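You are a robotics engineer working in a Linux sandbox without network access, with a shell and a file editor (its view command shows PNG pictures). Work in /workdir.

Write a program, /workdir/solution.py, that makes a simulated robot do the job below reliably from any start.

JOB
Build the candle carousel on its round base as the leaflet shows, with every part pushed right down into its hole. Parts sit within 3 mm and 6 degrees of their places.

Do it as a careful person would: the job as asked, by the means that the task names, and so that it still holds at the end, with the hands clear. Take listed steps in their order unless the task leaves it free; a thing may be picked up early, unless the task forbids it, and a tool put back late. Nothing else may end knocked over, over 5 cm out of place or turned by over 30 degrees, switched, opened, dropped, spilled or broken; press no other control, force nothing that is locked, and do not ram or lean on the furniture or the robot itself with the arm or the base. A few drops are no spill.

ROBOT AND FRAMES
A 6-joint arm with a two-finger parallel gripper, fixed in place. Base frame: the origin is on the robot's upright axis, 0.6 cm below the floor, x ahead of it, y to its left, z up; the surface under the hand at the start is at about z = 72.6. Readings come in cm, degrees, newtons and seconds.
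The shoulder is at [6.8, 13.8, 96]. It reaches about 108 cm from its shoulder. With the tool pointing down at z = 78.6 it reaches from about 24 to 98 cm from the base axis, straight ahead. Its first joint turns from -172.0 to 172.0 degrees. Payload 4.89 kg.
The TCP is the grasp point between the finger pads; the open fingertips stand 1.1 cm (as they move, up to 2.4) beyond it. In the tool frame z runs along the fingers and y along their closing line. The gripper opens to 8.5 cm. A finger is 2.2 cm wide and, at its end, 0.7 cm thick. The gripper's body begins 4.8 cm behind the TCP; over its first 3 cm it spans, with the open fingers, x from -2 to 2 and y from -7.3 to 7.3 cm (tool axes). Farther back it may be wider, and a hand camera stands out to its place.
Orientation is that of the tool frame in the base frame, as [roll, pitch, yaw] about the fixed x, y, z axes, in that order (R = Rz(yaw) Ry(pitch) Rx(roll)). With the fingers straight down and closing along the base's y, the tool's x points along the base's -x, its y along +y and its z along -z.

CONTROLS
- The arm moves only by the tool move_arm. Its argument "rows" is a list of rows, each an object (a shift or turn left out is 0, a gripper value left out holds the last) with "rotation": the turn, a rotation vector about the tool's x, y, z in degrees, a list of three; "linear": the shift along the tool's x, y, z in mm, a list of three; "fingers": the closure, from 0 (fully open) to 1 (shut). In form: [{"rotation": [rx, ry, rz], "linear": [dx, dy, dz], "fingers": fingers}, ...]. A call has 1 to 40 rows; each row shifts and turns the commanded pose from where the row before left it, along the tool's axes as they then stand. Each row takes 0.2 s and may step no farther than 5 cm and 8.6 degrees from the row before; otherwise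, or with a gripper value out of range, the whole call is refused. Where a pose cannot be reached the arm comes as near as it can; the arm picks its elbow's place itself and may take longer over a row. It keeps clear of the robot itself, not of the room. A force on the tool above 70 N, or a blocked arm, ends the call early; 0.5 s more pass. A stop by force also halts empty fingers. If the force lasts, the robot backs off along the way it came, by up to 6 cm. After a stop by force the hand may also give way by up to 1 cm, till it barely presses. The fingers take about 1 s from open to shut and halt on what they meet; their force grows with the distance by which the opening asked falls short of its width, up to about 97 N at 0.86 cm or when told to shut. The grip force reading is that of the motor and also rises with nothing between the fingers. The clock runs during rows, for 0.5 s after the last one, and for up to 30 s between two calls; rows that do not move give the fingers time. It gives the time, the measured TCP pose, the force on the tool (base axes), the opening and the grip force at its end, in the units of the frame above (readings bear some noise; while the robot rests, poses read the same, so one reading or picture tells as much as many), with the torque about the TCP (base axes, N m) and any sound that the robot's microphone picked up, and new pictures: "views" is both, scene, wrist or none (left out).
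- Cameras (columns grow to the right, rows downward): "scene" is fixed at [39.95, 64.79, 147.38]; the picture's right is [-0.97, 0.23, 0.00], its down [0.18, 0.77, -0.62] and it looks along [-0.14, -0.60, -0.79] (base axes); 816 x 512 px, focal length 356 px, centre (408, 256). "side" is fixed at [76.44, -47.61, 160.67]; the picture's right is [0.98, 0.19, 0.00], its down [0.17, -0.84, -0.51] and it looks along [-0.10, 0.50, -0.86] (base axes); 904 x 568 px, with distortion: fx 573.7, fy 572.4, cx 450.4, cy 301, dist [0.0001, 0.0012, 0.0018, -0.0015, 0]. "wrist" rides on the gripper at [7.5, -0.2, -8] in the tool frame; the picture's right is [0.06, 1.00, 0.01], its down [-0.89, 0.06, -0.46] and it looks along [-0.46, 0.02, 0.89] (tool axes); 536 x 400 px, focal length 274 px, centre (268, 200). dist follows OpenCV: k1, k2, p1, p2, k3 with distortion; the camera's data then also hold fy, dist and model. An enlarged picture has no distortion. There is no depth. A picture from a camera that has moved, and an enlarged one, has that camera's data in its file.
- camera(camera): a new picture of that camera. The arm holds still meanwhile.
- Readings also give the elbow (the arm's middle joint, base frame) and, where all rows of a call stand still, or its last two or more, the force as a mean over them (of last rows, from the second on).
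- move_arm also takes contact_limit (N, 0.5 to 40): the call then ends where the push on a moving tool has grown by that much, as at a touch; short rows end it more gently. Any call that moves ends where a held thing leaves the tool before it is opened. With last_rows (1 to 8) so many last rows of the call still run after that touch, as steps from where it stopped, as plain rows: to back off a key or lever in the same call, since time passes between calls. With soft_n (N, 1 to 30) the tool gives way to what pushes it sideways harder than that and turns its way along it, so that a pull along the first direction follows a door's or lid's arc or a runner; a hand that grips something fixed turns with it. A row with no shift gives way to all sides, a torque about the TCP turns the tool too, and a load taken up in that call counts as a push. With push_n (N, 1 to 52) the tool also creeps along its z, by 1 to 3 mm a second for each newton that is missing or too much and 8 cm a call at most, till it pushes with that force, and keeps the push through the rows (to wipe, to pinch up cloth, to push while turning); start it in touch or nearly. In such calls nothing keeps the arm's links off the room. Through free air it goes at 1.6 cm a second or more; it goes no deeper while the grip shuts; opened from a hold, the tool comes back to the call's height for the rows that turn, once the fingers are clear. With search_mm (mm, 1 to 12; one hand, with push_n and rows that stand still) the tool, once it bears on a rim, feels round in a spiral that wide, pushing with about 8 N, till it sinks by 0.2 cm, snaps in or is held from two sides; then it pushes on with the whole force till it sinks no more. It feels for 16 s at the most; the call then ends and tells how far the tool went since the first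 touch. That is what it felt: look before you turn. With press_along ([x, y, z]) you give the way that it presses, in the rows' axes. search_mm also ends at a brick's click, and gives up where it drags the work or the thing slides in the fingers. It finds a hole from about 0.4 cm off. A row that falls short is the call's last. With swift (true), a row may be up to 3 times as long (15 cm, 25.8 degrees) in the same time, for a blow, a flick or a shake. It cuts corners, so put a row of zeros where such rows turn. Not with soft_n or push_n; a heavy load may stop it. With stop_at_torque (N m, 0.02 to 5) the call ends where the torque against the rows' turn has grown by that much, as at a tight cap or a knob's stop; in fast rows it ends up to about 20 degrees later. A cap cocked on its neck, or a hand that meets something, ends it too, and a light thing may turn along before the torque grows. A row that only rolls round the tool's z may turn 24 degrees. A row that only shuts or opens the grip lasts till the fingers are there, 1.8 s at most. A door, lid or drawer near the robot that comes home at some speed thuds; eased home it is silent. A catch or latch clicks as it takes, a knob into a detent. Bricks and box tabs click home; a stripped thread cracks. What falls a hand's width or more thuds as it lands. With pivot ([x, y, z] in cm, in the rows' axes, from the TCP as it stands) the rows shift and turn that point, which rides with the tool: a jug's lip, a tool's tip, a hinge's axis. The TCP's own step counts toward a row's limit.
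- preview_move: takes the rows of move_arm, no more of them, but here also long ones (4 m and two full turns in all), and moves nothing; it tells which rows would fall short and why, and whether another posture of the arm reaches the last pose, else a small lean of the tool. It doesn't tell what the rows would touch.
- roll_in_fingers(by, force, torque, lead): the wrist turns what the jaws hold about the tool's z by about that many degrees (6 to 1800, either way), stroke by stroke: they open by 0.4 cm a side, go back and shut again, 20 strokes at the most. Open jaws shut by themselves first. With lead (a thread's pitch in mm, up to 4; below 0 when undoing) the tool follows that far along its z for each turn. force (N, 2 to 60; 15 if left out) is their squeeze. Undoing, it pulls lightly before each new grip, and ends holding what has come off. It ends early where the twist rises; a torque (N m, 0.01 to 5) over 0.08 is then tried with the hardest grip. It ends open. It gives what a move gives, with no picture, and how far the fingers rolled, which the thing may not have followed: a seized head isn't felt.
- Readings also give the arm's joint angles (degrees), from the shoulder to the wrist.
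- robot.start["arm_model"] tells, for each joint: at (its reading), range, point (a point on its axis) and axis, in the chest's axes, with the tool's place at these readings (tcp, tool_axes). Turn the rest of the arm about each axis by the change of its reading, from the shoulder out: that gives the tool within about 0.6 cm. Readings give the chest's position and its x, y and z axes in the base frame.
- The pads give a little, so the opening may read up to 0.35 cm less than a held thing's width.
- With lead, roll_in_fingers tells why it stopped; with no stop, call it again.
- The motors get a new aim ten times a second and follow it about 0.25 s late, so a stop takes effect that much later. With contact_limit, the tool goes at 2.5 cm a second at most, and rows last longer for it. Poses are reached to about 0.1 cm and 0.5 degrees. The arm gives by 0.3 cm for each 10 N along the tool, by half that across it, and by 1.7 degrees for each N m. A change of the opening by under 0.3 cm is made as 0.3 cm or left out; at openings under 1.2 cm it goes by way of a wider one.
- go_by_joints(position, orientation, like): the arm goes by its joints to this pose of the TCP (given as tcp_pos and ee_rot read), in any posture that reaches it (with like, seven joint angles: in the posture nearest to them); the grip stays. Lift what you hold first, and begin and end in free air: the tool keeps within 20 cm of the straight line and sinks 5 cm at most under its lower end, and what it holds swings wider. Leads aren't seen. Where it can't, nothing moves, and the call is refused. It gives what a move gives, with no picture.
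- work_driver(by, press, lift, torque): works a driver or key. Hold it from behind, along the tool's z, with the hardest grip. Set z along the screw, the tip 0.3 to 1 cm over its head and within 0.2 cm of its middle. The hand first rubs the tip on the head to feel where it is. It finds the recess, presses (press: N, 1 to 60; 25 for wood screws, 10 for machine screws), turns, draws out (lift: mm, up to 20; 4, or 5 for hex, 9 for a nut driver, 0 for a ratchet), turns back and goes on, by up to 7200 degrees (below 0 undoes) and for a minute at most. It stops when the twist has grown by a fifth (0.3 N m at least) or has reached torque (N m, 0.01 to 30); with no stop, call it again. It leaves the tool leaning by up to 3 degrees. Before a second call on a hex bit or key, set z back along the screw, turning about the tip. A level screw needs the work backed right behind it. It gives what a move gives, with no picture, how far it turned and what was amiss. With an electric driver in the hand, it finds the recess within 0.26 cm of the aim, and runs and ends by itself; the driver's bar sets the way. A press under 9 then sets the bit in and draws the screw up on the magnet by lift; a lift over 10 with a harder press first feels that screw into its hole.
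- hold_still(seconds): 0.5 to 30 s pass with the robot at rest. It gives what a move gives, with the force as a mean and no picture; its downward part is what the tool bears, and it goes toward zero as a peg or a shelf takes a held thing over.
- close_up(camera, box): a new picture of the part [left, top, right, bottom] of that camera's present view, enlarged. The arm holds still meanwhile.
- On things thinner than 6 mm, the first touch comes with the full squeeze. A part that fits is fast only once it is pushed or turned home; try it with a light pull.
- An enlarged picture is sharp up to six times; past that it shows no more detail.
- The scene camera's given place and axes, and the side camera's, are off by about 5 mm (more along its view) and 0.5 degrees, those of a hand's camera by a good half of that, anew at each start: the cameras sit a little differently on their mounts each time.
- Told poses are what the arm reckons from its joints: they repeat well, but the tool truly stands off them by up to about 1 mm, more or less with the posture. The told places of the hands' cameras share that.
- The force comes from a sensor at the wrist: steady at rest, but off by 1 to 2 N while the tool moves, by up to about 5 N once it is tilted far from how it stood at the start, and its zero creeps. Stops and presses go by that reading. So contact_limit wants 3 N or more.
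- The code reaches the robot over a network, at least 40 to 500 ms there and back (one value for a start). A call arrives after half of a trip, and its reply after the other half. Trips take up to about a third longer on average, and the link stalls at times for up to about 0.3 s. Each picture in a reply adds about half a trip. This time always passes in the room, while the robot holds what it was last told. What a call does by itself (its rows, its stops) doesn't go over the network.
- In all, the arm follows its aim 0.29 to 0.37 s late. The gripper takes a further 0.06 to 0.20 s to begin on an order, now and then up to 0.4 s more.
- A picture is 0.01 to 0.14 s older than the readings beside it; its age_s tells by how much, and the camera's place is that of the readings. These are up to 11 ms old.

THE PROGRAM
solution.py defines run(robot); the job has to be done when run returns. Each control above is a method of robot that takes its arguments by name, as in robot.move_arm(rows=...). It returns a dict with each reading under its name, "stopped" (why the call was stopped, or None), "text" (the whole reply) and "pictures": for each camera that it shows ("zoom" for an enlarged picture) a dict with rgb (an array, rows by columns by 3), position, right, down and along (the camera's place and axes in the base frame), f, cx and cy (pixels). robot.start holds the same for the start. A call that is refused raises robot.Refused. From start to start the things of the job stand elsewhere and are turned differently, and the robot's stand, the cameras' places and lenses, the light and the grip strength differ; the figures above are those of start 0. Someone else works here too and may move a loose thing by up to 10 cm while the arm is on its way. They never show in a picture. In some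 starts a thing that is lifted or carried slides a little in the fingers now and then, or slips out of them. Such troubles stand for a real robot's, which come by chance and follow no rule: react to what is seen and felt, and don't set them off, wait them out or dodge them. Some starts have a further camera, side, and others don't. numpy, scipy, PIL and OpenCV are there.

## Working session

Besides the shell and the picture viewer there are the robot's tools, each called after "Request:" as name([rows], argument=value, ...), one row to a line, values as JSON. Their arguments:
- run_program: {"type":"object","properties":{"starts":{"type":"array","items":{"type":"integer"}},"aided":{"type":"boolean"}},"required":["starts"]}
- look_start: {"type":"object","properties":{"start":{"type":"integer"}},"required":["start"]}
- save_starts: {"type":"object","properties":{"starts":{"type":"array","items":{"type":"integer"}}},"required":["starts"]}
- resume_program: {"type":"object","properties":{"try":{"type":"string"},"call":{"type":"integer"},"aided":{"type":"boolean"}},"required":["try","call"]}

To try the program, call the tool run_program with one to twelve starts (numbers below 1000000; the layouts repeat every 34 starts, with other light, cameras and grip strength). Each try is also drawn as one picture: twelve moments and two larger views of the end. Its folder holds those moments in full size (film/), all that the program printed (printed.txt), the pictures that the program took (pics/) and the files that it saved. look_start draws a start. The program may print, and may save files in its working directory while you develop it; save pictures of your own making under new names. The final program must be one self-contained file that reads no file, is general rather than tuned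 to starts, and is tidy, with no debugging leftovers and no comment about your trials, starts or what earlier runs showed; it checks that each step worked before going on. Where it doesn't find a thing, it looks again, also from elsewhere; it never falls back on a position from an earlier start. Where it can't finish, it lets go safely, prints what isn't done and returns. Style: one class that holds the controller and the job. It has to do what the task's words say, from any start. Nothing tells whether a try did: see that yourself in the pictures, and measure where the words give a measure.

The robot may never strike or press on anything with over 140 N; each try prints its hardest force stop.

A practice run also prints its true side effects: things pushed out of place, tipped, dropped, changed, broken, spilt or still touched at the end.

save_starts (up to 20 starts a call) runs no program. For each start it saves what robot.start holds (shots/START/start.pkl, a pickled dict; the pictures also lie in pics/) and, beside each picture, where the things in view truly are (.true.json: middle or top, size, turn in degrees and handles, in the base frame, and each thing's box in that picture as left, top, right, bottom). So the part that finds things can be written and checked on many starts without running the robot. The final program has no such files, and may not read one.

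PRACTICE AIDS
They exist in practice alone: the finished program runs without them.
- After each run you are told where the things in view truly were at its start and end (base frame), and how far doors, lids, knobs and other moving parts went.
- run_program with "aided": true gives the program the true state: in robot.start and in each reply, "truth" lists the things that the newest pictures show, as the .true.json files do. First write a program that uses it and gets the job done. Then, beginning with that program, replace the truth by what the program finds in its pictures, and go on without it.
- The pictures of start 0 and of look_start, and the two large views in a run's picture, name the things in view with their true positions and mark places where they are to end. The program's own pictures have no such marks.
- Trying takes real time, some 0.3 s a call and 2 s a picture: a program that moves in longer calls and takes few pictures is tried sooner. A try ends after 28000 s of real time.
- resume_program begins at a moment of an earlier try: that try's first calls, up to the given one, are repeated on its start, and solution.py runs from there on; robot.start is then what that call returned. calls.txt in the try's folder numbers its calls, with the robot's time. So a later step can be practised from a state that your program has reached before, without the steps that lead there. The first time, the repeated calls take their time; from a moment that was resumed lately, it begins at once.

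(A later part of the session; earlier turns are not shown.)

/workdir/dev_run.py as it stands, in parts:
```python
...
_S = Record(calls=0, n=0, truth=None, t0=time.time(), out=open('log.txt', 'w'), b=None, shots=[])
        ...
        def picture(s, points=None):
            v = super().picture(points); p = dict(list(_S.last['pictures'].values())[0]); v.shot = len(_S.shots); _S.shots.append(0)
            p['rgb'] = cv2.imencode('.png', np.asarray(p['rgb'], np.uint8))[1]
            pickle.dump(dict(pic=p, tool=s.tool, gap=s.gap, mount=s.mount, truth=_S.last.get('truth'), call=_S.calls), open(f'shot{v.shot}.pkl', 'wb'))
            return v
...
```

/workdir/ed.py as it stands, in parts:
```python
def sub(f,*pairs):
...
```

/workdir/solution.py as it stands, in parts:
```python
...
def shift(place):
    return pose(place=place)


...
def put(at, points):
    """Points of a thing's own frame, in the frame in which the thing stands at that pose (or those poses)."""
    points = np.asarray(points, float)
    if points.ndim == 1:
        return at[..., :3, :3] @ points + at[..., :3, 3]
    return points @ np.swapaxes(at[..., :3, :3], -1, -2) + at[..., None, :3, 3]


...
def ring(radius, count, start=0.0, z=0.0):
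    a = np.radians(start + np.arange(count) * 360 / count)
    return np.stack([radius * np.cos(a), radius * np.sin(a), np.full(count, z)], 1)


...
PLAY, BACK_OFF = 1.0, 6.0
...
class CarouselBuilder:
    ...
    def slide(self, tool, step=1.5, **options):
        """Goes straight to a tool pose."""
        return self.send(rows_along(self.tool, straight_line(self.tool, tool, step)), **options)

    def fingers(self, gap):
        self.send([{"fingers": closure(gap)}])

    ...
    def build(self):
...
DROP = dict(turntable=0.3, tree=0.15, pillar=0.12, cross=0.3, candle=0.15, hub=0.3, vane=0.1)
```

```bash
cd /workdir && cat src/c_arm.py dev_run.py lg.py tr.py ev.py mk.sh ed.py
```

```text
# ---------------------------------------------------------------- the arm

FULL_GAP = 8.52
SHOULDER, UPPER_ARM, FOREARM, SIDESTEP, WRIST, HAND = np.array([6.0, 0.0, 96.0]), 42.5, 39.2, 13.4, 10.0, 24.2
JOINT_LOW, JOINT_HIGH = np.array([-110, -60, 14, -55, 25, -168]), np.array([110, 105, 150, 262, 155, 168])


def joints_for(tool):
    """The joint angles that put the tool at a pose, with the elbow up."""
    x, z = tool[..., :3, 0], tool[..., :3, 2]
    wrist = tool[..., :3, 3] - HAND * z - SHOULDER
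    first = np.arctan2(wrist[..., 1], wrist[..., 0]) - np.arcsin(
        SIDESTEP / np.maximum(np.hypot(wrist[..., 0], wrist[..., 1]), SIDESTEP))
    ahead = np.stack([np.cos(first), np.sin(first), 0 * first], -1)
    left = np.cross(Z, ahead)
    link = unit(np.cross(z, left))
    knee = wrist - WRIST * link
    out, up = np.sum(knee * ahead, -1), knee[..., 2]
    third = np.arccos(np.clip((out ** 2 + up ** 2 - UPPER_ARM ** 2 - FOREARM ** 2) / (2 * UPPER_ARM * FOREARM), -1, 1))
    second = np.arctan2(out, up) - np.arctan2(FOREARM * np.sin(third), UPPER_ARM + FOREARM * np.cos(third))
    fourth = second + third + np.pi / 2 - np.arctan2(np.sum(link * ahead, -1), link[..., 2])
    fourth = (fourth + 1.35) % (2 * np.pi) - 1.35
    fifth = np.arccos(np.clip(np.sum(z * left, -1), -1, 1))
    sixth = np.arctan2(np.sum(np.cross(x, link) * z, -1), -np.sum(link * x, -1))
    return np.degrees(np.stack([first, second, third, fourth, fifth, sixth], -1))


def joint_room(joints):
    """Degrees to the nearest joint limit."""
    return np.minimum(joints - JOINT_LOW, JOINT_HIGH - joints).min(-1)


def arm_at(joints):
    """The tool's pose at those joint angles, and points along the arm's links."""
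    first, second, third, fourth, fifth, sixth = np.moveaxis(np.radians(joints), -1, 0)[..., None]
    ahead, left = np.cos(first) * X + np.sin(first) * Y, np.cos(first) * Y - np.sin(first) * X
    leaning = lambda by: np.sin(by) * ahead + np.cos(by) * Z
    elbow = SHOULDER + UPPER_ARM * leaning(second)
    knee = elbow + FOREARM * leaning(second + third)
    link = leaning(second + third + np.pi / 2 - fourth)
    wrist = knee + SIDESTEP * left + WRIST * link
    z = np.cos(fifth) * left + np.sin(fifth) * np.cross(left, link)
    x = -np.cos(sixth) * link - np.sin(sixth) * np.cross(z, link)
    points = [elbow + (knee - elbow) * share for share in (0.2, 0.4, 0.6, 0.8, 1)]
    points += [knee + 7 * left, wrist - 12 * link, wrist - 6 * link, wrist - 2 * z, wrist + 4 * z]
    return pose(np.stack([x, np.cross(z, x), z], -1), wrist + HAND * z), np.stack(points, -2)


def fingertip(gap):
    """How far the fingertips stand beyond the TCP."""
    return np.sqrt(5.7 ** 2 - (gap / 2 - 0.55) ** 2) - 3.3


def closure(gap):
    return float(np.clip(1 - gap / FULL_GAP, 0, 1))


def ball_grid(xs, first, last, count, radius):
    """Balls (x, y, z, radius) at each x, along a line between two points (y, z)."""
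    return [(x, y, z, radius) for x in xs for y, z in np.linspace(first, last, count)]


@lru_cache(None)
def finger_balls(gap):
    """Balls that fill the fingers at that opening, in the tool's frame."""
    half, tip = gap / 2, fingertip(gap)
    joint = (np.interp(gap, [0, 2.5, 8.5], [5.7, 6.1, 6.45]), np.interp(gap, [0, 2.5, 8.5], [-6.5, -7.2, -9]))
    balls = np.array(
        ball_grid(np.linspace(-0.8, 0.8, 4), (half + 0.33, tip - 0.3), (half + 0.33, tip - 3.5), 8, 0.33)
        + ball_grid(np.linspace(-0.98, 0.98, 5), (half + 0.12, tip - 0.12), (half + 0.53, tip - 0.12), 2, 0.12)
        + ball_grid((-0.98, 0.98), (half + 0.12, tip - 0.55), (half + 0.12, tip - 3.7), 8, 0.12)
        + ball_grid((-0.3, 0.3), (half + 0.8, tip - 1.2), (half + 0.8, tip - 4.0), 4, 0.55)
        + ball_grid((-1.3, 0, 1.3), (half + 0.75, tip - 4.6), (1.3, -8), 5, 0.7)
        + ball_grid((-1.1, 0, 1.1), (half + 2.35, tip - 5.1), joint, 5, 0.8))
    return np.vstack([balls, balls * [1, -1, 1, 1]])


@lru_cache(None)
def hand_balls(gap):
    """Balls that fill the whole hand with its camera."""
    return np.vstack([finger_balls(gap), ball_grid((-0.6, 0.6), (-1.2, -6.6), (1.2, -6.6), 2, 1.8),
                      ball_grid((0,), (-4.2, -9), (4.2, -9), 5, 2.3), ball_grid((0,), (0, -12), (0, -18), 4, 4.3),
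                      ball_grid((-3.9,), (-1.3, -9.5), (1.3, -9.5), 2, 1.9),
                      ball_grid((-3.9,), (-1.3, -11.5), (1.3, -11.5), 2, 1.9),
                      [(8.1, 0, -9.9, 2.2), (5.4, 0, -11.5, 2.0), (7.5, 0, -12.3, 1.8), (2.2, 0, -9.3, 1.8)]])


def clearance(things, tools, gap, load=None, limit=2.0):
    """How far the hand, the arm and the load's points (tool frame) stay from the things, at each tool pose.

    Whatever lies farther from the fingertips counts as somewhat larger than it is.
    """
    balls = hand_balls(round(gap, 1))
    points, radii = balls[:, :3], balls[:, 3] + np.interp(balls[:, 2], [-12, -1.5], [0.6, 0])
    if load is not None:
        points, radii = np.vstack([points, load]), np.r_[radii, np.zeros(len(load))]
    links = arm_at(joints_for(tools))[1]
    points, radii = np.concatenate([put(tools, points), links], -2), np.r_[radii, np.full(links.shape[-2], 6.5)]
    return (distance_to(things, points, radii + limit) - radii).min(-1)


def joint_line(start, end, step, degrees):
    """Tool poses along a straight line between two sets of joint angles, no farther apart than that."""
    shares = np.linspace(0, 1, 41)
    poses = arm_at(start + (end - start) * shares[:, None])[0]
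    hops = inv(poses[:-1]) @ poses[1:]
    run = np.r_[0, np.cumsum(np.maximum(np.linalg.norm(hops[:, :3, 3], axis=1) / step,
                                        np.degrees(np.linalg.norm(rotvec(hops), axis=1)) / degrees) + 1e-9)]
    shares = np.interp(np.linspace(0, run[-1], int(run[-1]) + 2)[1:], run, shares)
    return arm_at(start + (end - start) * shares[:, None])[0]


def straight_line(start, end, step, degrees=4.0):
    way, twist = end[:3, 3] - start[:3, 3], rotvec(inv(start) @ end)
    count = int(max(np.linalg.norm(way) / step, np.degrees(np.linalg.norm(twist)) / degrees)) + 1
    shares = np.arange(1, count + 1)[:, None] / count
    return shift(way * shares) @ start @ pose(spin(twist * shares))


def routes(things, start, end, gap, load):
    """Clear ways between two tool poses as lists of joint angles, low and short ones first."""
    ends = np.stack([start, end])
    first, last = joints_for(ends)
    free = clearance(things, ends, gap, load)
    chance, lowest = np.random.default_rng(0), ends[:, 2, 3].min()

    def raised(tool, level, aside=0.0):
        moved = shift(max(level - tool[2, 3], 0) * Z + aside * chance.normal(size=3) * [1, 1, 0.3]) @ tool
        joints = joints_for(moved) + aside * chance.normal(size=6) * [0, 0, 0, 1, 1, 2]
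        return np.clip(joints, JOINT_LOW + [0, 0, 10, 0, 0, 0], JOINT_HIGH)

    def clear(a, b):
        poses = joint_line(a, b, 1.2, 4)
        gone = np.linalg.norm(poses[:, None, :3, 3] - ends[:, :3, 3], axis=2)
        return np.all(clearance(things, poses, gap, load) >= np.minimum((free + 0.12 * gone).min(1), 1.8) - 0.3)

    options = [[]] + [[raised(tool, lowest + rise) for tool in ends] for rise in range(4, 44, 4)]
    options += [[raised(tool, lowest + rise, 7.0) for tool in ends] for rise in np.tile(np.linspace(5, 40, 30), 3)]
    for vias in options:
        stops = [first, *vias, last]
        if all(clear(a, b) for a, b in zip(stops, stops[1:])):
            yield stops


def rows_along(start, poses):
    """The rows of move_arm that lead from a tool pose through those that follow."""
    hops = inv(np.concatenate([start[None], poses[:-1]])) @ poses
    return [{"linear": (10 * hop[:3, 3]).tolist(), "rotation": np.degrees(rotvec(hop)).tolist()} for hop in hops]


# ---- development harness
import pickle, time, os, traceback
DBG = 0
RESUME = DROP = None
_S = Record(calls=0, n=0, truth=None, t0=time.time(), out=open('log.txt', 'w'), b=None, shots=[])
np.set_printoptions(suppress=True, linewidth=200, precision=2)
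def _fmt(v):
    if isinstance(v, np.ndarray): return '[' + ' '.join('%.2f' % x for x in v.ravel()) + ']'
    return '%.2f' % v if isinstance(v, (float, np.floating)) else str(v)
def _th(t): return dict(kind=t.kind, pose=t.pose, scale=t.shape.scale, seat=t.seat)
def LOG(tag, view=None, things=(), **k):
    _S.n += 1
    print(f'{_S.n} c{_S.calls} {tag}', *[f'{a}={_fmt(v)}' for a, v in k.items()], file=_S.out, flush=True)
    if view is not None:
        pickle.dump(dict(tag=tag, shot=view.shot, things=[_th(t) for t in things], all=[_th(t) for t in _S.b.fixed + _S.b.parts], k=k), open(f'ev{_S.n}.pkl', 'wb'))
def MARK(b, kind):
    print(f'== {kind} {len(b.seated(kind))} call {_S.calls} parts {len(b.parts)} real {time.time()-_S.t0:.0f} cpu {time.process_time():.0f}', file=_S.out, flush=True)
    pickle.dump(dict(fixed=[_th(t) for t in b.fixed], parts=[_th(t) for t in b.parts], mount=b.mount, scale=b.scale, palette=b.palette and vars(b.palette)), open(f'state{_S.calls}.pkl', 'wb'))
def run(robot):
    _S.rng, _S.dropped = np.random.default_rng(int(abs(np.sum(robot.start['tcp_pos'])) * 100) + int(sum(np.sum(p['rgb']) for p in robot.start['pictures'].values()))), []
    class R:
        def __getattr__(s, n):
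            f = getattr(robot, n)
            if n in ('start', 'Refused'): return f
            def g(**k):
                _S.calls += 1
                b = _S.b
                if DROP and n == 'move_arm' and b.held and len(k) == 1 and len(k['rows']) > 14 and 'fingers' not in k['rows'][0] and _S.rng.random() < DROP.get(b.held.kind, 0) / (1 + 3 * _S.dropped.count(b.held.kind)):
                    cut = _S.rng.integers(2, len(k['rows'])); _S.dropped.append(b.held.kind)
                    r = _S.last = f(rows=k['rows'][:cut][:37] + [{'fingers': closure(b.gap + 1.0)}, STILL, {'fingers': 1.0}])
                    r['stopped'] = 'the held thing left the tool'
                    LOG('NOTE', drop=b.held.kind, at=put(inv(b.tray.pose), np.array(r['tcp_pos'])))
                    return r
                r = f(**k); _S.last = r
                if n == 'preview_move':
                    if 'every row' not in r['text']: LOG('PREVIEW', text=r['text'][:200])
                else:
                    extra = {a: v for a, v in r.items() if 'sound' in a or 'hear' in a}
                    if r.get('stopped') and 'contact_limit' not in k or extra: LOG('NOTE', stopped=r.get('stopped'), **extra)
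                return r
            return g
    class B(CarouselBuilder):
        def picture(s, points=None):
            v = super().picture(points); p = dict(list(_S.last['pictures'].values())[0]); v.shot = len(_S.shots); _S.shots.append(0)
            p['rgb'] = cv2.imencode('.png', np.asarray(p['rgb'], np.uint8))[1]
            pickle.dump(dict(pic=p, tool=s.tool, gap=s.gap, mount=s.mount, truth=_S.last.get('truth'), call=_S.calls), open(f'shot{v.shot}.pkl', 'wb'))
            return v
    b = _S.b = B(R())
    if RESUME:
        D = pickle.loads(RESUME)
        def mk(d):
            t = thing_at(d['kind'], d['pose'], d['scale']); t.seat = d['seat']; return t
        b.fixed, b.parts = [mk(d) for d in D['fixed']], [mk(d) for d in D['parts']]
        b.tray, b.mount, b.scale, b.palette = b.fixed[0], D['mount'], D['scale'], Record(**D['palette'])
    try:
        b.build()
    except Exception:
        print(traceback.format_exc()[-600:]); print(traceback.format_exc(), file=_S.out, flush=True)
    MARK(b, None)
    if _S.last.get('truth'): print('TRUTH', ' '.join(f"{t['name'].split()[-1][:2]}{t['tilt']}" for t in _S.last['truth']), file=_S.out, flush=True)
import sys,re,glob
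def val(l,k):
    m=re.search(k+r'=(\[[^\]]*\]|\S+)',l); 
    if not m: return None
    s=m.group(1)
    return [float(x) for x in s[1:-1].split()] if s[0]=='[' else s
for run in sys.argv[1:]:
  for f in sorted(glob.glob(f'/workdir/runs/{run}/log.txt')):
    print('#',f.split('/')[-2]); cur=''
    for l in open(f):
        l=l.rstrip(); w=l.split()
        if l.startswith('=='):
            if cur: print(cur)
            cur=f'{w[1][:4]}{w[2]} c{w[4]}'
            if w[1]=='None': cur+=' '+' '.join(w[5:])
            continue
        if len(w)<3 or not w[0].isdigit(): continue
        t=w[2]
        if t=='before': cur+=f' #{w[0]} t{float(val(l,"tilt")):.0f} ${float(val(l,"cost")):.1f}'+(f' skew{val(l,"skew")}' if float(val(l,"skew")) else '')
        elif t=='grip':
            if val(l,'slid')=='True': cur+=f' SLID#{w[0]}{val(l,"move")}'
        elif t=='down': cur+=f' d{val(l,"off")[2]:.2f}'
        elif t=='push': cur+=f' p{val(l,"off")[2]:.2f}/{val(l,"force")[2]:.0f}'
        elif t=='seated': cur+=f' s{max(val(l,"support")):.2f}'
        elif t=='sorted': cur+=f' #{w[0]} SORT n{len(w)-4} '+' '.join(x for x in l.split('proud=')[1].split()[:-1] if abs(float(x[2:]))>0.13)+(' '+w[-1])*(w[-1]!='parts=20')
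        elif t=='review' and float(val(l,'support'))<0.38: cur+=f' low:{val(l,"kind")}{val(l,"support")}'
        elif t in('TROUBLE','NOTE','PREVIEW','laid'): cur+=' '+l[:110]
    print(cur)
from ev import *
run,name,c0,c1=sys.argv[1],sys.argv[2],int(sys.argv[3]),int(sys.argv[4])
last=None
for i in range(len(glob.glob(f'runs/{run}/shot*.pkl'))):
    a=pickle.load(open(f'runs/{run}/shot{i}.pkl','rb'))
    if c0<=a['call']<=c1:
        s=' | '.join(f"{t['centre']} y{t['yaw']:.0f} t{t['tilt']} {t['foot_top_z']}" for t in a['truth'] or [] if any(n in t['name'] for n in name.split(',')))
        if s!=last: print(f's{i} c{a["call"]}',s)
        last=s
from base import *
def shot(run,i):
    a=pickle.load(open(f'/workdir/runs/{run}/shot{i}.pkl','rb')); p=dict(a['pic']); p['rgb']=cv2.imdecode(p['rgb'],1)
    v=view_of(p,a['mount'],a['tool'],a['gap']); v.truth=a['truth']; v.raw=p; return v
def mk(d):
    t=thing_at(d['kind'],d['pose'],d['scale']); t.seat=d['seat']; return t
def state(run,call=None):
    fs=sorted(glob.glob(f'/workdir/runs/{run}/state*.pkl'),key=lambda f:int(f.split('state')[-1][:-4]))
    return pickle.load(open([f for f in fs if not f.endswith('state0.pkl') and not f.endswith('state1.pkl')][0] if call is None else f'/workdir/runs/{run}/state{call}.pkl','rb'))
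def event(run,n):
    e=pickle.load(open(f'/workdir/runs/{run}/ev{n}.pkl','rb')); v=shot(run,e['shot']); v.colours=colours_in(v,Record(**state(run)['palette']))
    return v,[mk(d) for d in e['things']],[mk(d) for d in e['all']],e
if __name__=='__main__':
    ims=[];lab=[]
    for a in sys.argv[1:]:
        if '_' in a: run=a; continue
        if a[0]=='s': ims.append(shot(run,int(a[1:])).raw['rgb']); lab.append(a); continue
        v,th,al,e=event(run,int(a)); ims.append(overlay(v,th,[t for t in al if all(t.kind!=q.kind or apart(t.shape,t.pose,q.pose)>1.5 for q in th)],2)); lab.append(a+e['tag'])
    mont(ims,min(len(ims),3 if len(ims)<7 else 4),labels=lab,size=(536,400) if len(ims)<7 else (402,300))
def builder(run,call=None):
    D=state(run,call); b=CarouselBuilder.__new__(CarouselBuilder)
    b.fixed,b.parts=[mk(d) for d in D['fixed']],[mk(d) for d in D['parts']]
    b.tray,b.mount,b.scale,b.palette=b.fixed[0],D['mount'],D['scale'],Record(**D['palette'])
    b.held=None; b.failures=0; b.chance=np.random.default_rng(0); return b
def shots(run,c0,c1,b):
    out=[]
    for i in range(len(glob.glob(f'/workdir/runs/{run}/shot*.pkl'))):
        c=pickle.load(open(f'/workdir/runs/{run}/shot{i}.pkl','rb'))['call']
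        if c0<c<=c1:
            v=shot(run,i); v.eye=view_of(v.raw,b.mount).eye; v.colours=colours_in(v,b.palette); v.n=i; out.append(v)
    return out
#!/bin/bash
# mk.sh [state file]
cd /workdir; cat src/[a-y]_*.py dev_run.py > solution.py
if [ -n "$1" ]; then python3 -c "print('RESUME =',repr(open('$1','rb').read()))" >> solution.py; fi
def sub(f,*pairs):
    import glob
    f=glob.glob(f'/workdir/src/{f}*')[0] if len(f)<3 else f
    s=open(f).read()
    for a,b in zip(pairs[::2],pairs[1::2]):
        if isinstance(a,tuple):
            i=s.index(a[0]); j=s.index(a[1],i) if a[1] else len(s); s=s[:i]+b+s[j:]
        else:
            assert s.count(a)==1,(s.count(a),a); s=s.replace(a,b)
    open(f,'w').write(s)
```

```bash
cd /workdir && python3 lg.py 018_start15 018_start6 | cut -c1-420; cat base.py
```

```text
# 018_start15
turn0 c1
turn0 c77 #1 t30 $0.7 d-1.23 p0.01/11 s0.86 #12 SORT n1 
tree0 c112 #13 t20 $2.0 d-0.62 p0.04/6 s0.63
tree1 c135 #23 t21 $2.2 d-0.66 p-0.06/5 p-0.06/6 s0.62
tree2 c159 #34 t20 $2.7 d-0.74 p-0.13/7 p-0.14/8 s0.20 45 c183 TROUBLE what=the tree isn't seen in its hole
tree2 c183 low:tree0.17 #66 SORT n3 
tree2 c249 #67 t19 $7.7 73 c264 TROUBLE what=the hand met something
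tree2 c264 74 c264 TROUBLE what=there is no way to lay the tree down
tree2 c264 d-0.06 d-0.13 d-0.20 d-0.19 d-0.22 d-0.07 d-0.09 d-0.22 d-0.15 d-0.20 d-0.12 d-0.25 d-0.14 d-0.23 d-0.15 d-0.24 d-0.69 p-0.18/7 p-0.18/9 s0.60 low:tree0.06 low:tree0.05 #105 SORT n2 
tree1 c338 #126 SORT n2 
tree1 c404 #127 t12 $12.1 130 c431 laid cost=8.56 parts=20 moved=0.44
tree1 c431 #131 t60 $11.2 d-0.13 d-0.63 p-0.01/8 s0.57
tree2 c457 #142 t8 $12.0 145 c466 TROUBLE what=there is no way to lay the tree down
tree2 c466 146 c466 TROUBLE what=there is no way to lay the tree down
tree2 c466 147 c466 TROUBLE what=there is no way to lay the tree down
tree2 c466 148 c466 TROUBLE what=there is no way to lay the tree down
tree2 c466 149 c466 TROUBLE what=there is no way to lay the tree down
tree2 c466 150 c466 TROUBLE what=there is no way to lay the tree down
None3 c472 parts 20 real 1081 cpu 200
# 018_start6
turn0 c1
turn0 c77 #1 t30 $0.7 d-1.24 p0.02/11 s0.81 #12 SORT n1 
tree0 c112 #13 t20 $1.9 d-0.59 p0.00/5 p-0.01/7 s0.71
tree1 c135 #24 t20 $2.5 27 c147 NOTE drop=tree at=[-19.13 23.16 17.35] 28 c148 TROUBLE what=the tree slipped out of the fingers
tree1 c148 #48 SORT n2  parts=19
tree1 c214 #49 t20 $3.5 d-0.61 p-0.04/7 p-0.03/8 s0.11 60 c237 TROUBLE what=the tree isn't seen in its hole
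tree1 c237 low:tree0.15 low:tree0.07 #80 SORT n1  parts=19
tree0 c303 81 c303 TROUBLE what=no tree can be taken
tree0 c303 #101 SORT n1  parts=19
tree0 c369 #102 t32 $17.9 105 c395 laid cost=8.13 parts=19 moved=1.44
tree0 c395 #106 t8 $12.4 109 c404 TROUBLE what=there is no way to lay the tree down
tree0 c404 110 c404 TROUBLE what=there is no way to lay the tree down
tree0 c404 111 c404 TROUBLE what=there is no way to lay the tree down
tree0 c404 112 c404 TROUBLE what=there is no way to lay the tree down
tree0 c404 113 c404 TROUBLE what=there is no way to lay the tree down
tree0 c404 114 c404 TROUBLE what=there is no way to lay the tree down
tree0 c404 115 c404 TROUBLE what=there is no way to lay the tree down
None1 c410 parts 19 real 924 cpu 215
import glob,pickle,time,os,sys
_src=''.join(open(f).read() for f in sorted(glob.glob('/workdir/src/[a-y]_*.py'))); open('/tmp/all.py','w').write(_src); exec(compile(_src,'/tmp/all.py','exec'))
from dv import load,mont,Rof
np.set_printoptions(suppress=True,linewidth=200,precision=3)
def overlay(view,things,others=(),z=2):
    im=np.clip(view.image,0,255).astype(np.uint8); im=cv2.resize(im,None,fx=z,fy=z,interpolation=cv2.INTER_CUBIC)
    for t in things:
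        c,o=visible_edges(view,t,[x for x in list(things)+list(others) if x is not t],600)
        for q,oo in zip(project(view,put(t.pose,t.shape.points[c]))[0],o): cv2.circle(im,tuple(np.round((q*z+(z-1)/2)*8).astype(int)),6,(0,255,0) if oo else (0,255,255),-1,cv2.LINE_AA,3)
    return im
def survey(run):
    D=load(run); vs=[view_of(a['pic'],D['mount'],a['tool'],a['gap']) for a in D['log']]
    fx=[thing_at(k,D['tray'],D['scale']) for k in ('tray',)]
    return D,vs,fx
KIND={'carousel turntable':'turntable','small turned tree':'tree','turned pillar':'pillar','carousel cross':'cross','thin candle':'candle','vane hub':'hub','wooden vane':'vane'}
def truths(D):
    T={}
    for a in D['log']:
        tr=a.get('truth') or []
        for t in (tr['things'] if isinstance(tr,dict) else tr):
            if t['name'] in KIND: T[(t['name'],tuple(np.round(t['centre'])))]=t
    return list(T.values())
DBG=0
LOG=MARK=lambda *a,**k:None
def offline(run):
    D,vs,fx=survey(run); b=CarouselBuilder.__new__(CarouselBuilder); b.scale=D['scale']; b.fixed=[]; b.set_tray(D['tray']); b.held=None; b.failures=0; b.chance=np.random.default_rng(0)
    P=[thing_at(k,p,D['scale'] if k!='leaflet' else 1) for k,p in pickle.load(open(f'runs/{run}/parts.pkl','rb'))]
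    b.fixed.append(P[0]); b.parts=P[1:]; return b
```

```bash
cd /workdir && python3 lg.py 018_start24 018_start26 | cut -c1-380 | grep -v "no way to lay"
```

```text
# 018_start24
turn0 c1
turn0 c77 #19 SORT n1 
turn0 c143 #20 t30 $0.7 d-1.29 p-0.05/9 s0.88 #31 SORT n1 
tree0 c177 #32 t20 $1.9 d-0.65 p-0.04/7 p-0.04/9 s0.71
tree1 c203 #43 t20 $2.0 d-0.66 p-0.05/6 p-0.03/7 s0.71
tree2 c227 #54 t20 $2.2 d-0.57 p0.04/6 p0.03/7 s0.69 #69 SORT n4 
pill0 c263 #70 t20 $0.3 d-1.23 p-0.01/15 s0.60
pill1 c285 #80 t20 $0.3 d-1.19 p0.04/15 s0.65
pill2 c308 #90 t20 $0.3 d-1.22 p-0.01/14 s0.61
pill3 c330 #100 t20 $0.3 d-1.20 p0.02/13 s0.66 #118 SORT n8 
cros0 c365 #119 t0 $1.1 d-0.30 p3.80/20 p3.78/36 p3.55/48 p3.36/51 p3.27/51 p3.18/51 p3.09/51 p3.04/51 s0.07 137 c398 TROUBLE what=the cross isn't seen in its hole
cros0 c398 low:cross0.08 #158 SORT n8 
cros0 c464 #159 t29 $0.7 d-0.03 d-0.04 d-0.38 p5.10/20 p4.87/34 p4.56/36 p4.35/36 p4.04/35 p3.78/35 p3.43/35 p1.51/34 p1.14/47 p1.13/52 179 c505 NOTE stopped=None heard=thud s0.04 182 c507 TROUBLE what=the cross isn't seen in its hole
cros0 c507 low:turntable0.11 low:tree0.10 low:tree0.08 low:tree0.08 low:pillar0.10 low:pillar0.11 low:pillar0.08 low:pillar0.07 low:cross0.07 #203 SORT n1 
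turn0 c573 #204 t66 $8.0 SLID#206[-1.21, 0.03, -0.02] 207 c582 TROUBLE what=the turntable isn't seen in the fingers
None0 c588 parts 20 real 1548 cpu 404
# 018_start26
turn0 c1
turn0 c77 #1 t30 $0.7 d-1.30 p-0.02/10 s0.88 #12 SORT n1 
tree0 c111 #13 t20 $1.8 d-0.68 p-0.05/7 p-0.06/8 s0.67
tree1 c135 #24 t20 $1.9 d-0.71 p-0.07/6 s0.67
tree2 c158 #34 t20 $2.3 d-0.63 p0.03/5 s0.65 #48 SORT n4 
pill0 c194 #49 t20 $0.3 d-1.22 p0.04/12 s0.59
pill1 c216 #59 t20 $0.3 d-1.20 p0.06/15 s0.55
pill2 c239 #69 t20 $0.3 d-1.31 p-0.05/13 s0.59
pill3 c261 #79 t20 $0.3 d-1.25 p0.01/13 s0.53 #97 SORT n8 
cros0 c295 #98 t1 $1.2 d-0.29 p3.65/18 p3.60/34 p3.59/38 p3.56/48 s0.09 112 c325 TROUBLE what=the cross isn't seen in its hole
cros0 c325 low:cross0.09 #133 SORT n8 
cros0 c391 #134 t22 $1.4 141 c406 TROUBLE what=the turntable isn't where it was
cros0 c406 142 c408 NOTE drop=cross at=[3.20 -1.07 24.43] 143 c409 TROUBLE what=the arm didn't arrive (the held thing left the tool)
cros0 c409 145 c412 TROUBLE what=the cross isn't seen in the fingers
cros0 c412 146 c429 laid cost=1.96 parts=20 moved=20.80
cros0 c429 low:turntable0.28 low:tree0.06 low:tree0.06 low:tree0.08 low:pillar0.21 #167 SORT n4 pi0.19
None4 c510 parts 20 real 1382 cpu 314
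```

```bash
cd /workdir && sed -n '/^119 /,/^137 /p' runs/018_start24/log.txt | cut -c1-230; sed -n '/^98 /,/^112 /p' runs/018_start26/log.txt | cut -c1-230; grep -h "push" runs/016_start{7,2,28,31}/log.txt | awk '{print}' | head -0; python3 lg.py 018_start17 018_start3 018_start13 018_start29 016_start* | grep ^cros | cut -c1-200
```

```text
119 c369 before support=0.73 move=[0.00 0.00 0.00] tilt=0.07 cost=1.11 skew=0.00 grip=[2.63 -0.00 2.55] axis=[-0.00 -0.00 -1.00]
120 c372 shut error=[0.03 -0.00 -0.07] gap=-0.01 force=[-0.77 0.06 0.37] squeeze=88.50
121 c374 grip slid=False support=[0.65 0.68] move=[0.03 -0.04 0.00] free=0.08 turn=[0.09 0.30 -0.20]
122 c377 grip slid=False support=[0.62 0.65] move=[0.01 0.05 0.00] free=0.08 turn=[0.30 0.19 -0.06]
123 c379 holder support=0.67 samples=140 move=[0.01 0.02 -0.01] turn=[0.00 0.00 -0.08]
124 c379 grip slid=False support=[0.60 0.63] move=[-0.00 -0.03 0.00] free=0.07 turn=[-0.08 -0.17 0.02]
125 c380 holder support=0.65 samples=115 move=[0.04 -0.01 -0.00] turn=[-0.11 0.11 -0.00]
126 c384 down nudge=[0.00 0.00 0.00] off=[0.03 0.04 -0.30] force=[-0.48 -0.37 1.02]
127 c387 push off=[0.08 0.15 3.80] force=[-1.34 2.11 19.98]
128 c388 push off=[0.16 0.24 3.78] force=[-1.97 2.77 36.07]
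129 c389 push off=[0.24 0.37 3.55] force=[-2.45 4.86 47.67]
130 c390 push off=[0.23 0.33 3.36] force=[-2.66 5.13 50.64]
131 c391 push off=[0.23 0.32 3.27] force=[-2.36 4.80 50.59]
132 c392 push off=[0.20 0.30 3.18] force=[-2.08 4.89 50.63]
133 c393 push off=[0.25 0.32 3.09] force=[-2.27 4.94 51.26]
134 c394 push off=[0.26 0.29 3.04] force=[-2.26 4.91 51.12]
135 c398 holder support=0.55 samples=218 move=[0.02 -0.03 -0.00] turn=[0.00 0.00 0.03]
136 c398 seated support=[0.07] off=[-0.02 0.04 0.03] turn=[1.42 0.06 0.48]
137 c398 TROUBLE what=the cross isn't seen in its hole
98 c299 before support=0.67 move=[0.02 -0.02 0.00] tilt=0.63 cost=1.19 skew=0.00 grip=[2.71 0.00 2.56] axis=[-0.00 -0.00 -1.00]
99 c302 shut error=[-0.07 -0.06 -0.02] gap=0.01 force=[-0.44 0.06 0.62] squeeze=86.00
100 c304 grip slid=False support=[0.61 0.66] move=[-0.02 -0.13 0.00] free=0.11 turn=[0.04 -1.06 0.33]
101 c307 grip slid=False support=[0.50 0.58] move=[0.01 0.08 0.00] free=0.17 turn=[-0.97 2.15 0.34]
102 c309 holder support=0.68 samples=158 move=[0.03 -0.02 -0.00] turn=[0.00 0.00 0.10]
103 c309 grip slid=False support=[0.54 0.60] move=[0.02 -0.01 0.00] free=0.13 turn=[0.02 -0.43 -0.06]
104 c310 holder support=0.62 samples=111 move=[-0.03 -0.02 0.00] turn=[0.00 0.12 -0.00]
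105 c315 down nudge=[0.00 0.00 0.00] off=[-0.03 0.02 -0.29] force=[0.40 0.20 0.27]
106 c318 push off=[0.09 -0.03 3.65] force=[-0.24 -0.03 18.50]
107 c319 push off=[0.13 -0.02 3.60] force=[-0.74 -0.08 34.45]
108 c320 push off=[0.17 -0.02 3.59] force=[-0.84 -0.01 37.75]
109 c321 push off=[0.24 0.00 3.56] force=[-0.27 -0.20 48.47]
110 c325 holder support=0.51 samples=210 move=[0.01 -0.02 -0.02] turn=[0.00 0.00 0.02]
111 c325 seated support=[0.09] off=[0.03 0.02 -0.01] turn=[0.47 1.31 0.69]
112 c325 TROUBLE what=the cross isn't seen in its hole
cros0 c532 #161 t0 $1.3 d-0.31 p0.05/21 p0.05/24 s0.62 #182 SORT n9 
cros0 c521 #161 t0 $1.8 d-0.35 p-0.00/22 p-0.00/24 s0.62 #182 SORT n9 
cros0 c301 #106 t0 $1.2 109 c312 NOTE drop=cross at=[-10.72 -26.37 15.19] 110 c313 TROUBLE what=the cross slipped out of the fingers
cros0 c313 #130 SORT n8 
cros0 c379 #131 t0 $2.2 d-1.68 p0.01/18 p0.01/23 s0.63 #152 SORT n9 
cros0 c586 #180 t0 $1.1 183 c598 NOTE drop=cross at=[-12.65 -22.50 21.62] 184 c599 TROUBLE what=the cross slipped out of the fingers
cros0 c599 #204 SORT n8 
cros0 c665 #205 t0 $2.0 d-0.37 p0.18/24 p0.17/37 p-1.12/41 s0.59 #227 SORT n9 
cros0 c257 #82 t0 $1.1 d-0.33 p0.19/18 s0.56 p-0.01/25 p-0.07/36 p-0.13/37 p-0.14/37 s0.45 p-0.46/28 s0.43
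cros0 c263 #83 t0 $1.4 d-0.31 p0.07/18 p-0.07/21 p-0.07/22 s0.49
cros0 c258 #83 t0 $1.1 d-0.42 p0.04/16 p-0.04/20 p-0.04/21 s0.57
cros0 c340 #96 t0 $0.9 d-0.40 p0.07/17 p0.07/21 s0.56
cros0 c265 #83 t0 $1.1 d-0.35 p0.01/18 p0.01/23 s0.67
```

```bash
cd /workdir && ls runs/018_start24 | grep -v -E "shot|ev|state" ; sed -n '378,398p' runs/018_start24/calls.txt | cut -c1-260
```

```text
calls.txt
film
film.png
log.txt
pics
printed.txt
solution.py
378 596.4 s move_arm
379 596.5 s close_up
380 597.4 s close_up
381 599.6 s move_arm
382 600.7 s move_arm
383 601.8 s move_arm
384 603.6 s move_arm
385 606.4 s move_arm
386 608.1 s move_arm
387 610.0 s move_arm
388 611.8 s move_arm
389 613.4 s move_arm
390 615.1 s move_arm
391 616.8 s move_arm
392 618.5 s move_arm
393 620.2 s move_arm
394 621.9 s move_arm
395 624.0 s move_arm
396 625.9 s move_arm
397 628.6 s move_arm
398 628.7 s close_up
```

```bash
cd /workdir && python3 ev.py 018_start24 125 136 158 018_start26 104 111 133 && python3 tr.py 018_start24 cross,turntable 375 470 | cut -c1-200 | head -8;  python3 tr.py 018_start26 cross,turntable 305 395 | cut -c1-200 | head -8
```

```text
s101 c377 [55.3, 36.3, 83.1] y-32 t0 [73.7, 92.6] | [55.0, 36.1, 95.4] y12 t0 [94.9, 95.9]
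s102 c379 [55.3, 36.3, 83.1] y-32 t0 [73.7, 92.6] | [52.3, 35.6, 93.8] y12 t1 [93.2, 94.3]
s104 c398 [55.3, 36.3, 83.1] y-33 t0 [73.7, 92.6] | [55.3, 36.5, 92.4] y12 t29 [88.2, 96.6]
s79 c307 [70.0, 16.8, 83.6] y63 t0 [73.9, 93.3] | [69.9, 16.9, 96.0] y-13 t2 [95.2, 96.7]
s80 c309 [70.0, 16.8, 83.6] y63 t0 [73.9, 93.3] | [70.5, 19.8, 94.4] y-13 t1 [93.6, 95.1]
s81 c310 [70.0, 16.8, 83.6] y63 t0 [73.9, 93.3] | [70.5, 19.7, 94.4] y-13 t1 [93.6, 95.1]
s82 c325 [69.9, 16.8, 83.6] y63 t0 [73.8, 93.4] | [70.1, 16.8, 93.2] y-13 t32 [88.6, 97.8]
```

View /workdir/v/a.png

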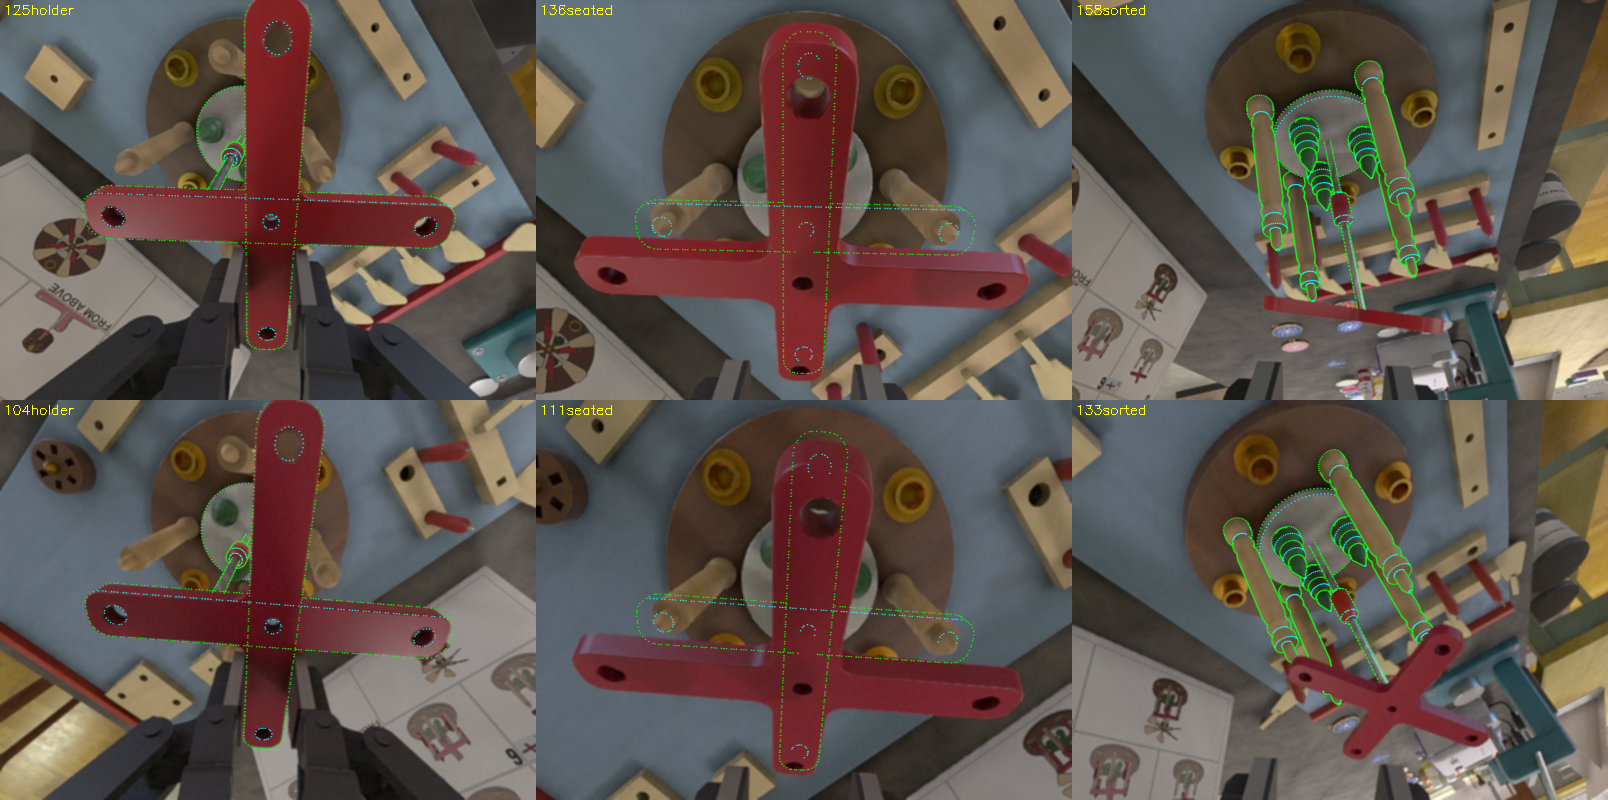

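```bash
cd /workdir && sed -n '/^34 /,/^45 /p' runs/018_start15/log.txt | cut -c1-200; sed -n '/^49 /,/^60 /p' runs/018_start6/log.txt | cut -c1-200; python3 tr.py 018_start15 tree,turntable 160 200 | cut -c1-260 | head -8;  python3 tr.py 018_start6 tree,turntable 215 250 | cut -c1-260 | head -8; python3 ev.py 018_start15 38 44 66 018_start6 53 59 80
```

```text
34 c164 before support=0.69 move=[-0.01 -0.02 0.00] tilt=20.45 cost=2.72 skew=0.00 grip=[0.56 0.00 3.66] axis=[-0.34 -0.00 -0.94]
35 c167 shut error=[0.03 0.04 -0.05] gap=-0.01 force=[-0.26 -0.51 0.31] squeeze=31.60
36 c169 grip slid=False support=[0.57 0.58] move=[-0.00 -0.02 0.00] free=-0.05 turn=[-0.16 0.37 0.19]
37 c172 grip slid=False support=[0.58 0.58] move=[0.02 -0.00 0.00] free=-0.07 turn=[-0.13 0.26 0.17]
38 c174 holder support=0.76 samples=129 move=[0.05 -0.03 0.00] turn=[-0.02 0.18 -0.47]
39 c174 grip slid=False support=[0.56 0.56] move=[-0.00 0.02 0.00] free=-0.06 turn=[-0.09 0.09 -0.05]
40 c177 down nudge=[0.00 0.00 0.00] off=[-0.02 -0.02 -0.74] force=[-0.75 -0.12 2.56]
41 c178 push off=[-0.04 -0.06 -0.13] force=[-0.91 -0.06 6.57]
42 c179 push off=[-0.01 -0.06 -0.14] force=[-1.86 -0.69 8.10]
43 c183 holder support=0.73 samples=134 move=[0.01 -0.00 -0.00] turn=[0.01 0.06 0.61]
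44 c183 seated support=[0.20] off=[0.02 0.04 -0.00] turn=[0.27 -0.45 -0.65]
45 c183 TROUBLE what=the tree isn't seen in its hole
49 c218 before support=0.67 move=[0.00 0.09 0.00] tilt=19.75 cost=3.50 skew=0.00 grip=[0.57 0.00 3.68] axis=[-0.34 0.00 -0.94]
50 c221 shut error=[0.03 0.06 -0.10] gap=-0.02 force=[-0.14 0.72 -0.20] squeeze=57.40
51 c223 grip slid=False support=[0.48 0.49] move=[-0.00 0.06 -0.00] free=0.15 turn=[0.93 -0.55 -1.34]
52 c226 grip slid=False support=[0.49 0.52] move=[-0.01 0.04 0.00] free=0.21 turn=[-0.40 -0.34 0.48]
53 c228 holder support=0.79 samples=143 move=[0.06 0.00 -0.03] turn=[-0.02 0.11 0.33]
54 c228 grip slid=False support=[0.48 0.51] move=[-0.01 -0.00 0.00] free=0.20 turn=[-0.18 -0.00 0.27]
55 c231 down nudge=[0.00 0.00 0.00] off=[0.02 0.05 -0.61] force=[-0.58 0.19 3.67]
56 c232 push off=[0.06 0.13 -0.04] force=[-1.65 1.62 6.76]
57 c233 push off=[0.05 0.11 -0.03] force=[-0.27 2.09 8.04]
58 c237 holder support=0.80 samples=149 move=[-0.06 0.01 -0.02] turn=[0.07 0.02 -0.98]
59 c237 seated support=[0.11] off=[0.00 -0.01 0.04] turn=[0.20 0.69 0.96]
60 c237 TROUBLE what=the tree isn't seen in its hole
s44 c164 [63.1, 27.4, 83.7] y77 t0 [74.2, 93.1] | [37.8, 24.7, 76.2] y-44 t0 [73.4, 79.1] | [66.0, 26.7, 78.4] y73 t0 [75.5, 81.3] | [62.2, 30.2, 78.4] y-117 t0 [75.5, 81.3]
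s45 c169 [63.1, 27.4, 83.7] y77 t0 [74.2, 93.1] | [37.8, 24.6, 79.3] y-44 t0 [76.4, 82.1] | [66.0, 26.7, 78.4] y73 t0 [75.5, 81.3] | [62.2, 30.2, 78.4] y-117 t0 [75.5, 81.3]
s46 c172 [63.1, 27.4, 83.7] y77 t0 [74.2, 93.1] | [61.0, 25.3, 81.2] y27 t0 [78.3, 84.0] | [66.0, 26.7, 78.4] y73 t0 [75.5, 81.3] | [62.2, 30.2, 78.4] y-117 t0 [75.5, 81.3]
s47 c174 [63.1, 27.4, 83.7] y77 t0 [74.2, 93.1] | [61.0, 25.3, 79.9] y27 t0 [77.0, 82.7] | [66.0, 26.7, 78.4] y73 t0 [75.5, 81.3] | [62.2, 30.2, 78.4] y-117 t0 [75.5, 81.3]
s48 c183 [63.1, 27.4, 83.7] y77 t0 [74.2, 93.1] | [62.1, 26.1, 78.4] y25 t32 [75.2, 81.6] | [66.1, 26.8, 78.4] y73 t0 [75.5, 81.3] | [62.2, 30.2, 78.4] y-117 t0 [75.5, 81.3]
s63 c218 [71.7, 10.3, 83.9] y-58 t0 [74.3, 93.4] | [74.4, 8.9, 78.5] y-107 t0 [75.6, 81.4] | [17.5, 22.2, 1.6] y46 t101 [-0.2, 3.5] | [45.1, 13.6, 75.5] y130 t0 [72.6, 78.4]
s64 c223 [71.7, 10.3, 83.9] y-58 t0 [74.3, 93.4] | [74.4, 8.9, 78.5] y-107 t0 [75.6, 81.4] | [17.5, 22.2, 1.6] y46 t101 [-0.2, 3.5] | [45.3, 13.6, 78.4] y129 t1 [75.5, 81.3]
s65 c226 [71.7, 10.3, 83.9] y-58 t0 [74.3, 93.4] | [74.4, 8.9, 78.5] y-107 t0 [75.6, 81.4] | [17.5, 22.2, 1.6] y46 t101 [-0.2, 3.5] | [71.7, 13.3, 81.2] y131 t0 [78.3, 84.1]
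s66 c228 [71.7, 10.3, 83.9] y-58 t0 [74.3, 93.4] | [74.4, 8.9, 78.5] y-107 t0 [75.6, 81.4] | [17.5, 22.2, 1.6] y46 t101 [-0.2, 3.5] | [71.6, 13.2, 80.0] y131 t1 [77.0, 82.9]
s67 c237 [71.7, 10.3, 83.9] y-59 t0 [74.3, 93.4] | [78.4, 6.3, 76.0] y102 t101 [73.8, 78.3] | [17.5, 22.2, 1.6] y46 t101 [-0.2, 3.5] | [73.7, 10.3, 77.3] y-104 t101 [75.3, 79.4]
```

View /workdir/v/a.png

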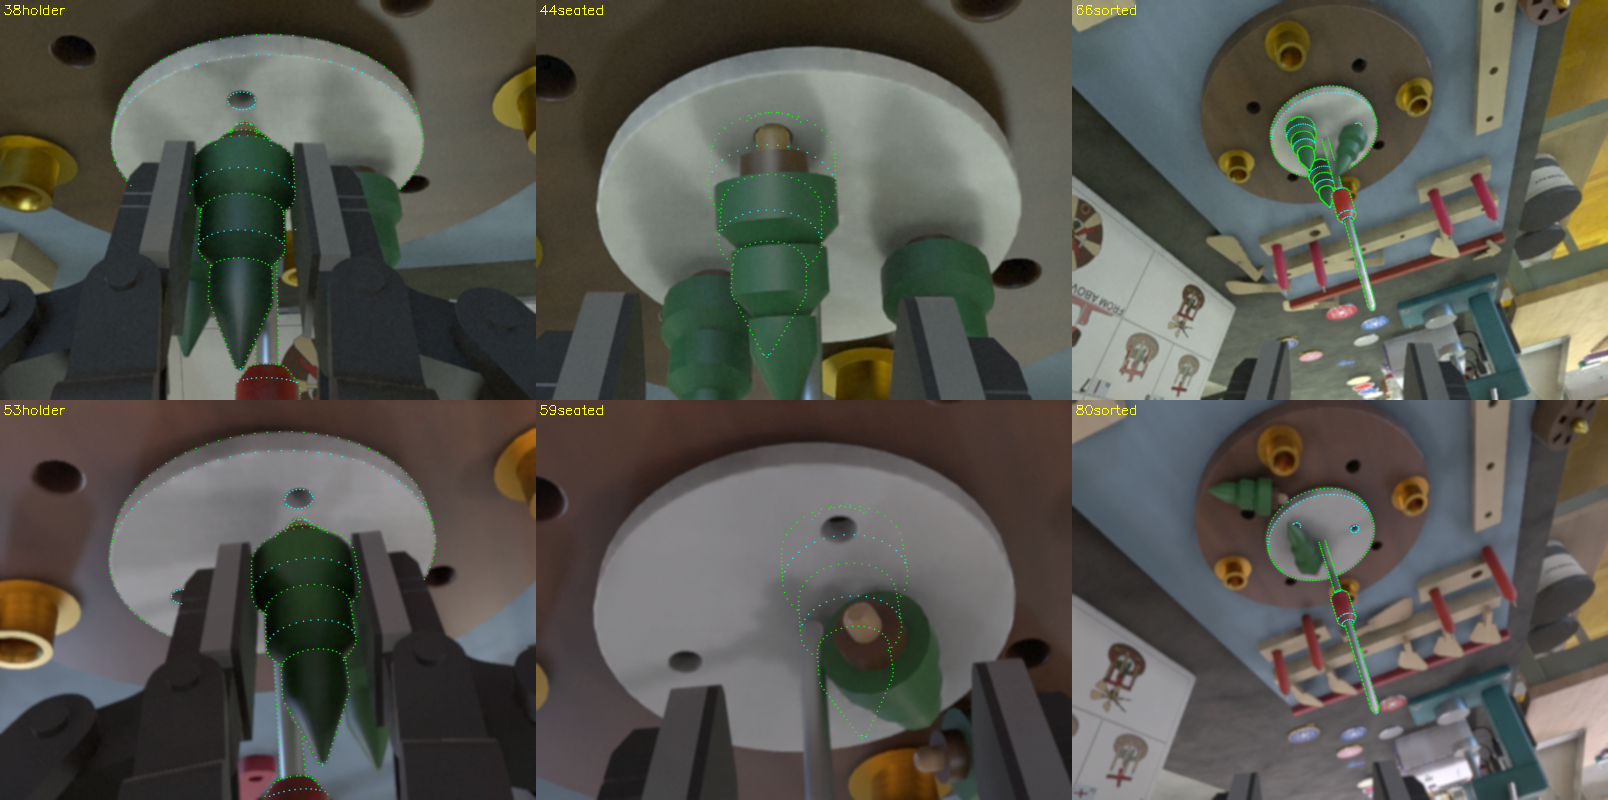

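```bash
cd /workdir && python3 - <<'E'
from ed import sub
sub('/workdir/dev_run.py',"        b.build()\n","        EXP(b) if EXP else b.build()\n","RESUME = DROP = None","RESUME = DROP = EXP = None",
"def MARK(b","""def SAY(b, tag, names=(), pts=None):
    if names: b.picture(pts)
    print(tag, f's{len(_S.shots)-1}', b.tool[:3, 3], 'F', b.force, 'gap', b.gap, *[f"{t['centre']} t{t['tilt']} {t['foot_top_z']}" for t in _S.last.get('truth') or [] if any(n in t['name'] for n in names) and np.linalg.norm(np.array(t['centre']) - b.tool[:3, 3]) < 12])
def MARK(b""")
E
./mk.sh runs/018_start15/state159.pkl; cat >> solution.py <<'E'
def EXP(b):
    pts = put(b.tool, ring(4, 4, 0, 2.5))
    SAY(b, 'start', ['tree'], pts)
    b.slide(shift([-0.028, -0.01, 0.324]) @ b.tool, 0.3); SAY(b, 'eased', ['tree'], pts)
    b.fingers(b.gap + PLAY); SAY(b, 'open', ['tree'], pts)
    for i in range(3):
        b.slide(b.tool @ shift(-2 * Z), 0.6); SAY(b, 'back', ['tree'], pts)
E
```

```text
(no output)
```

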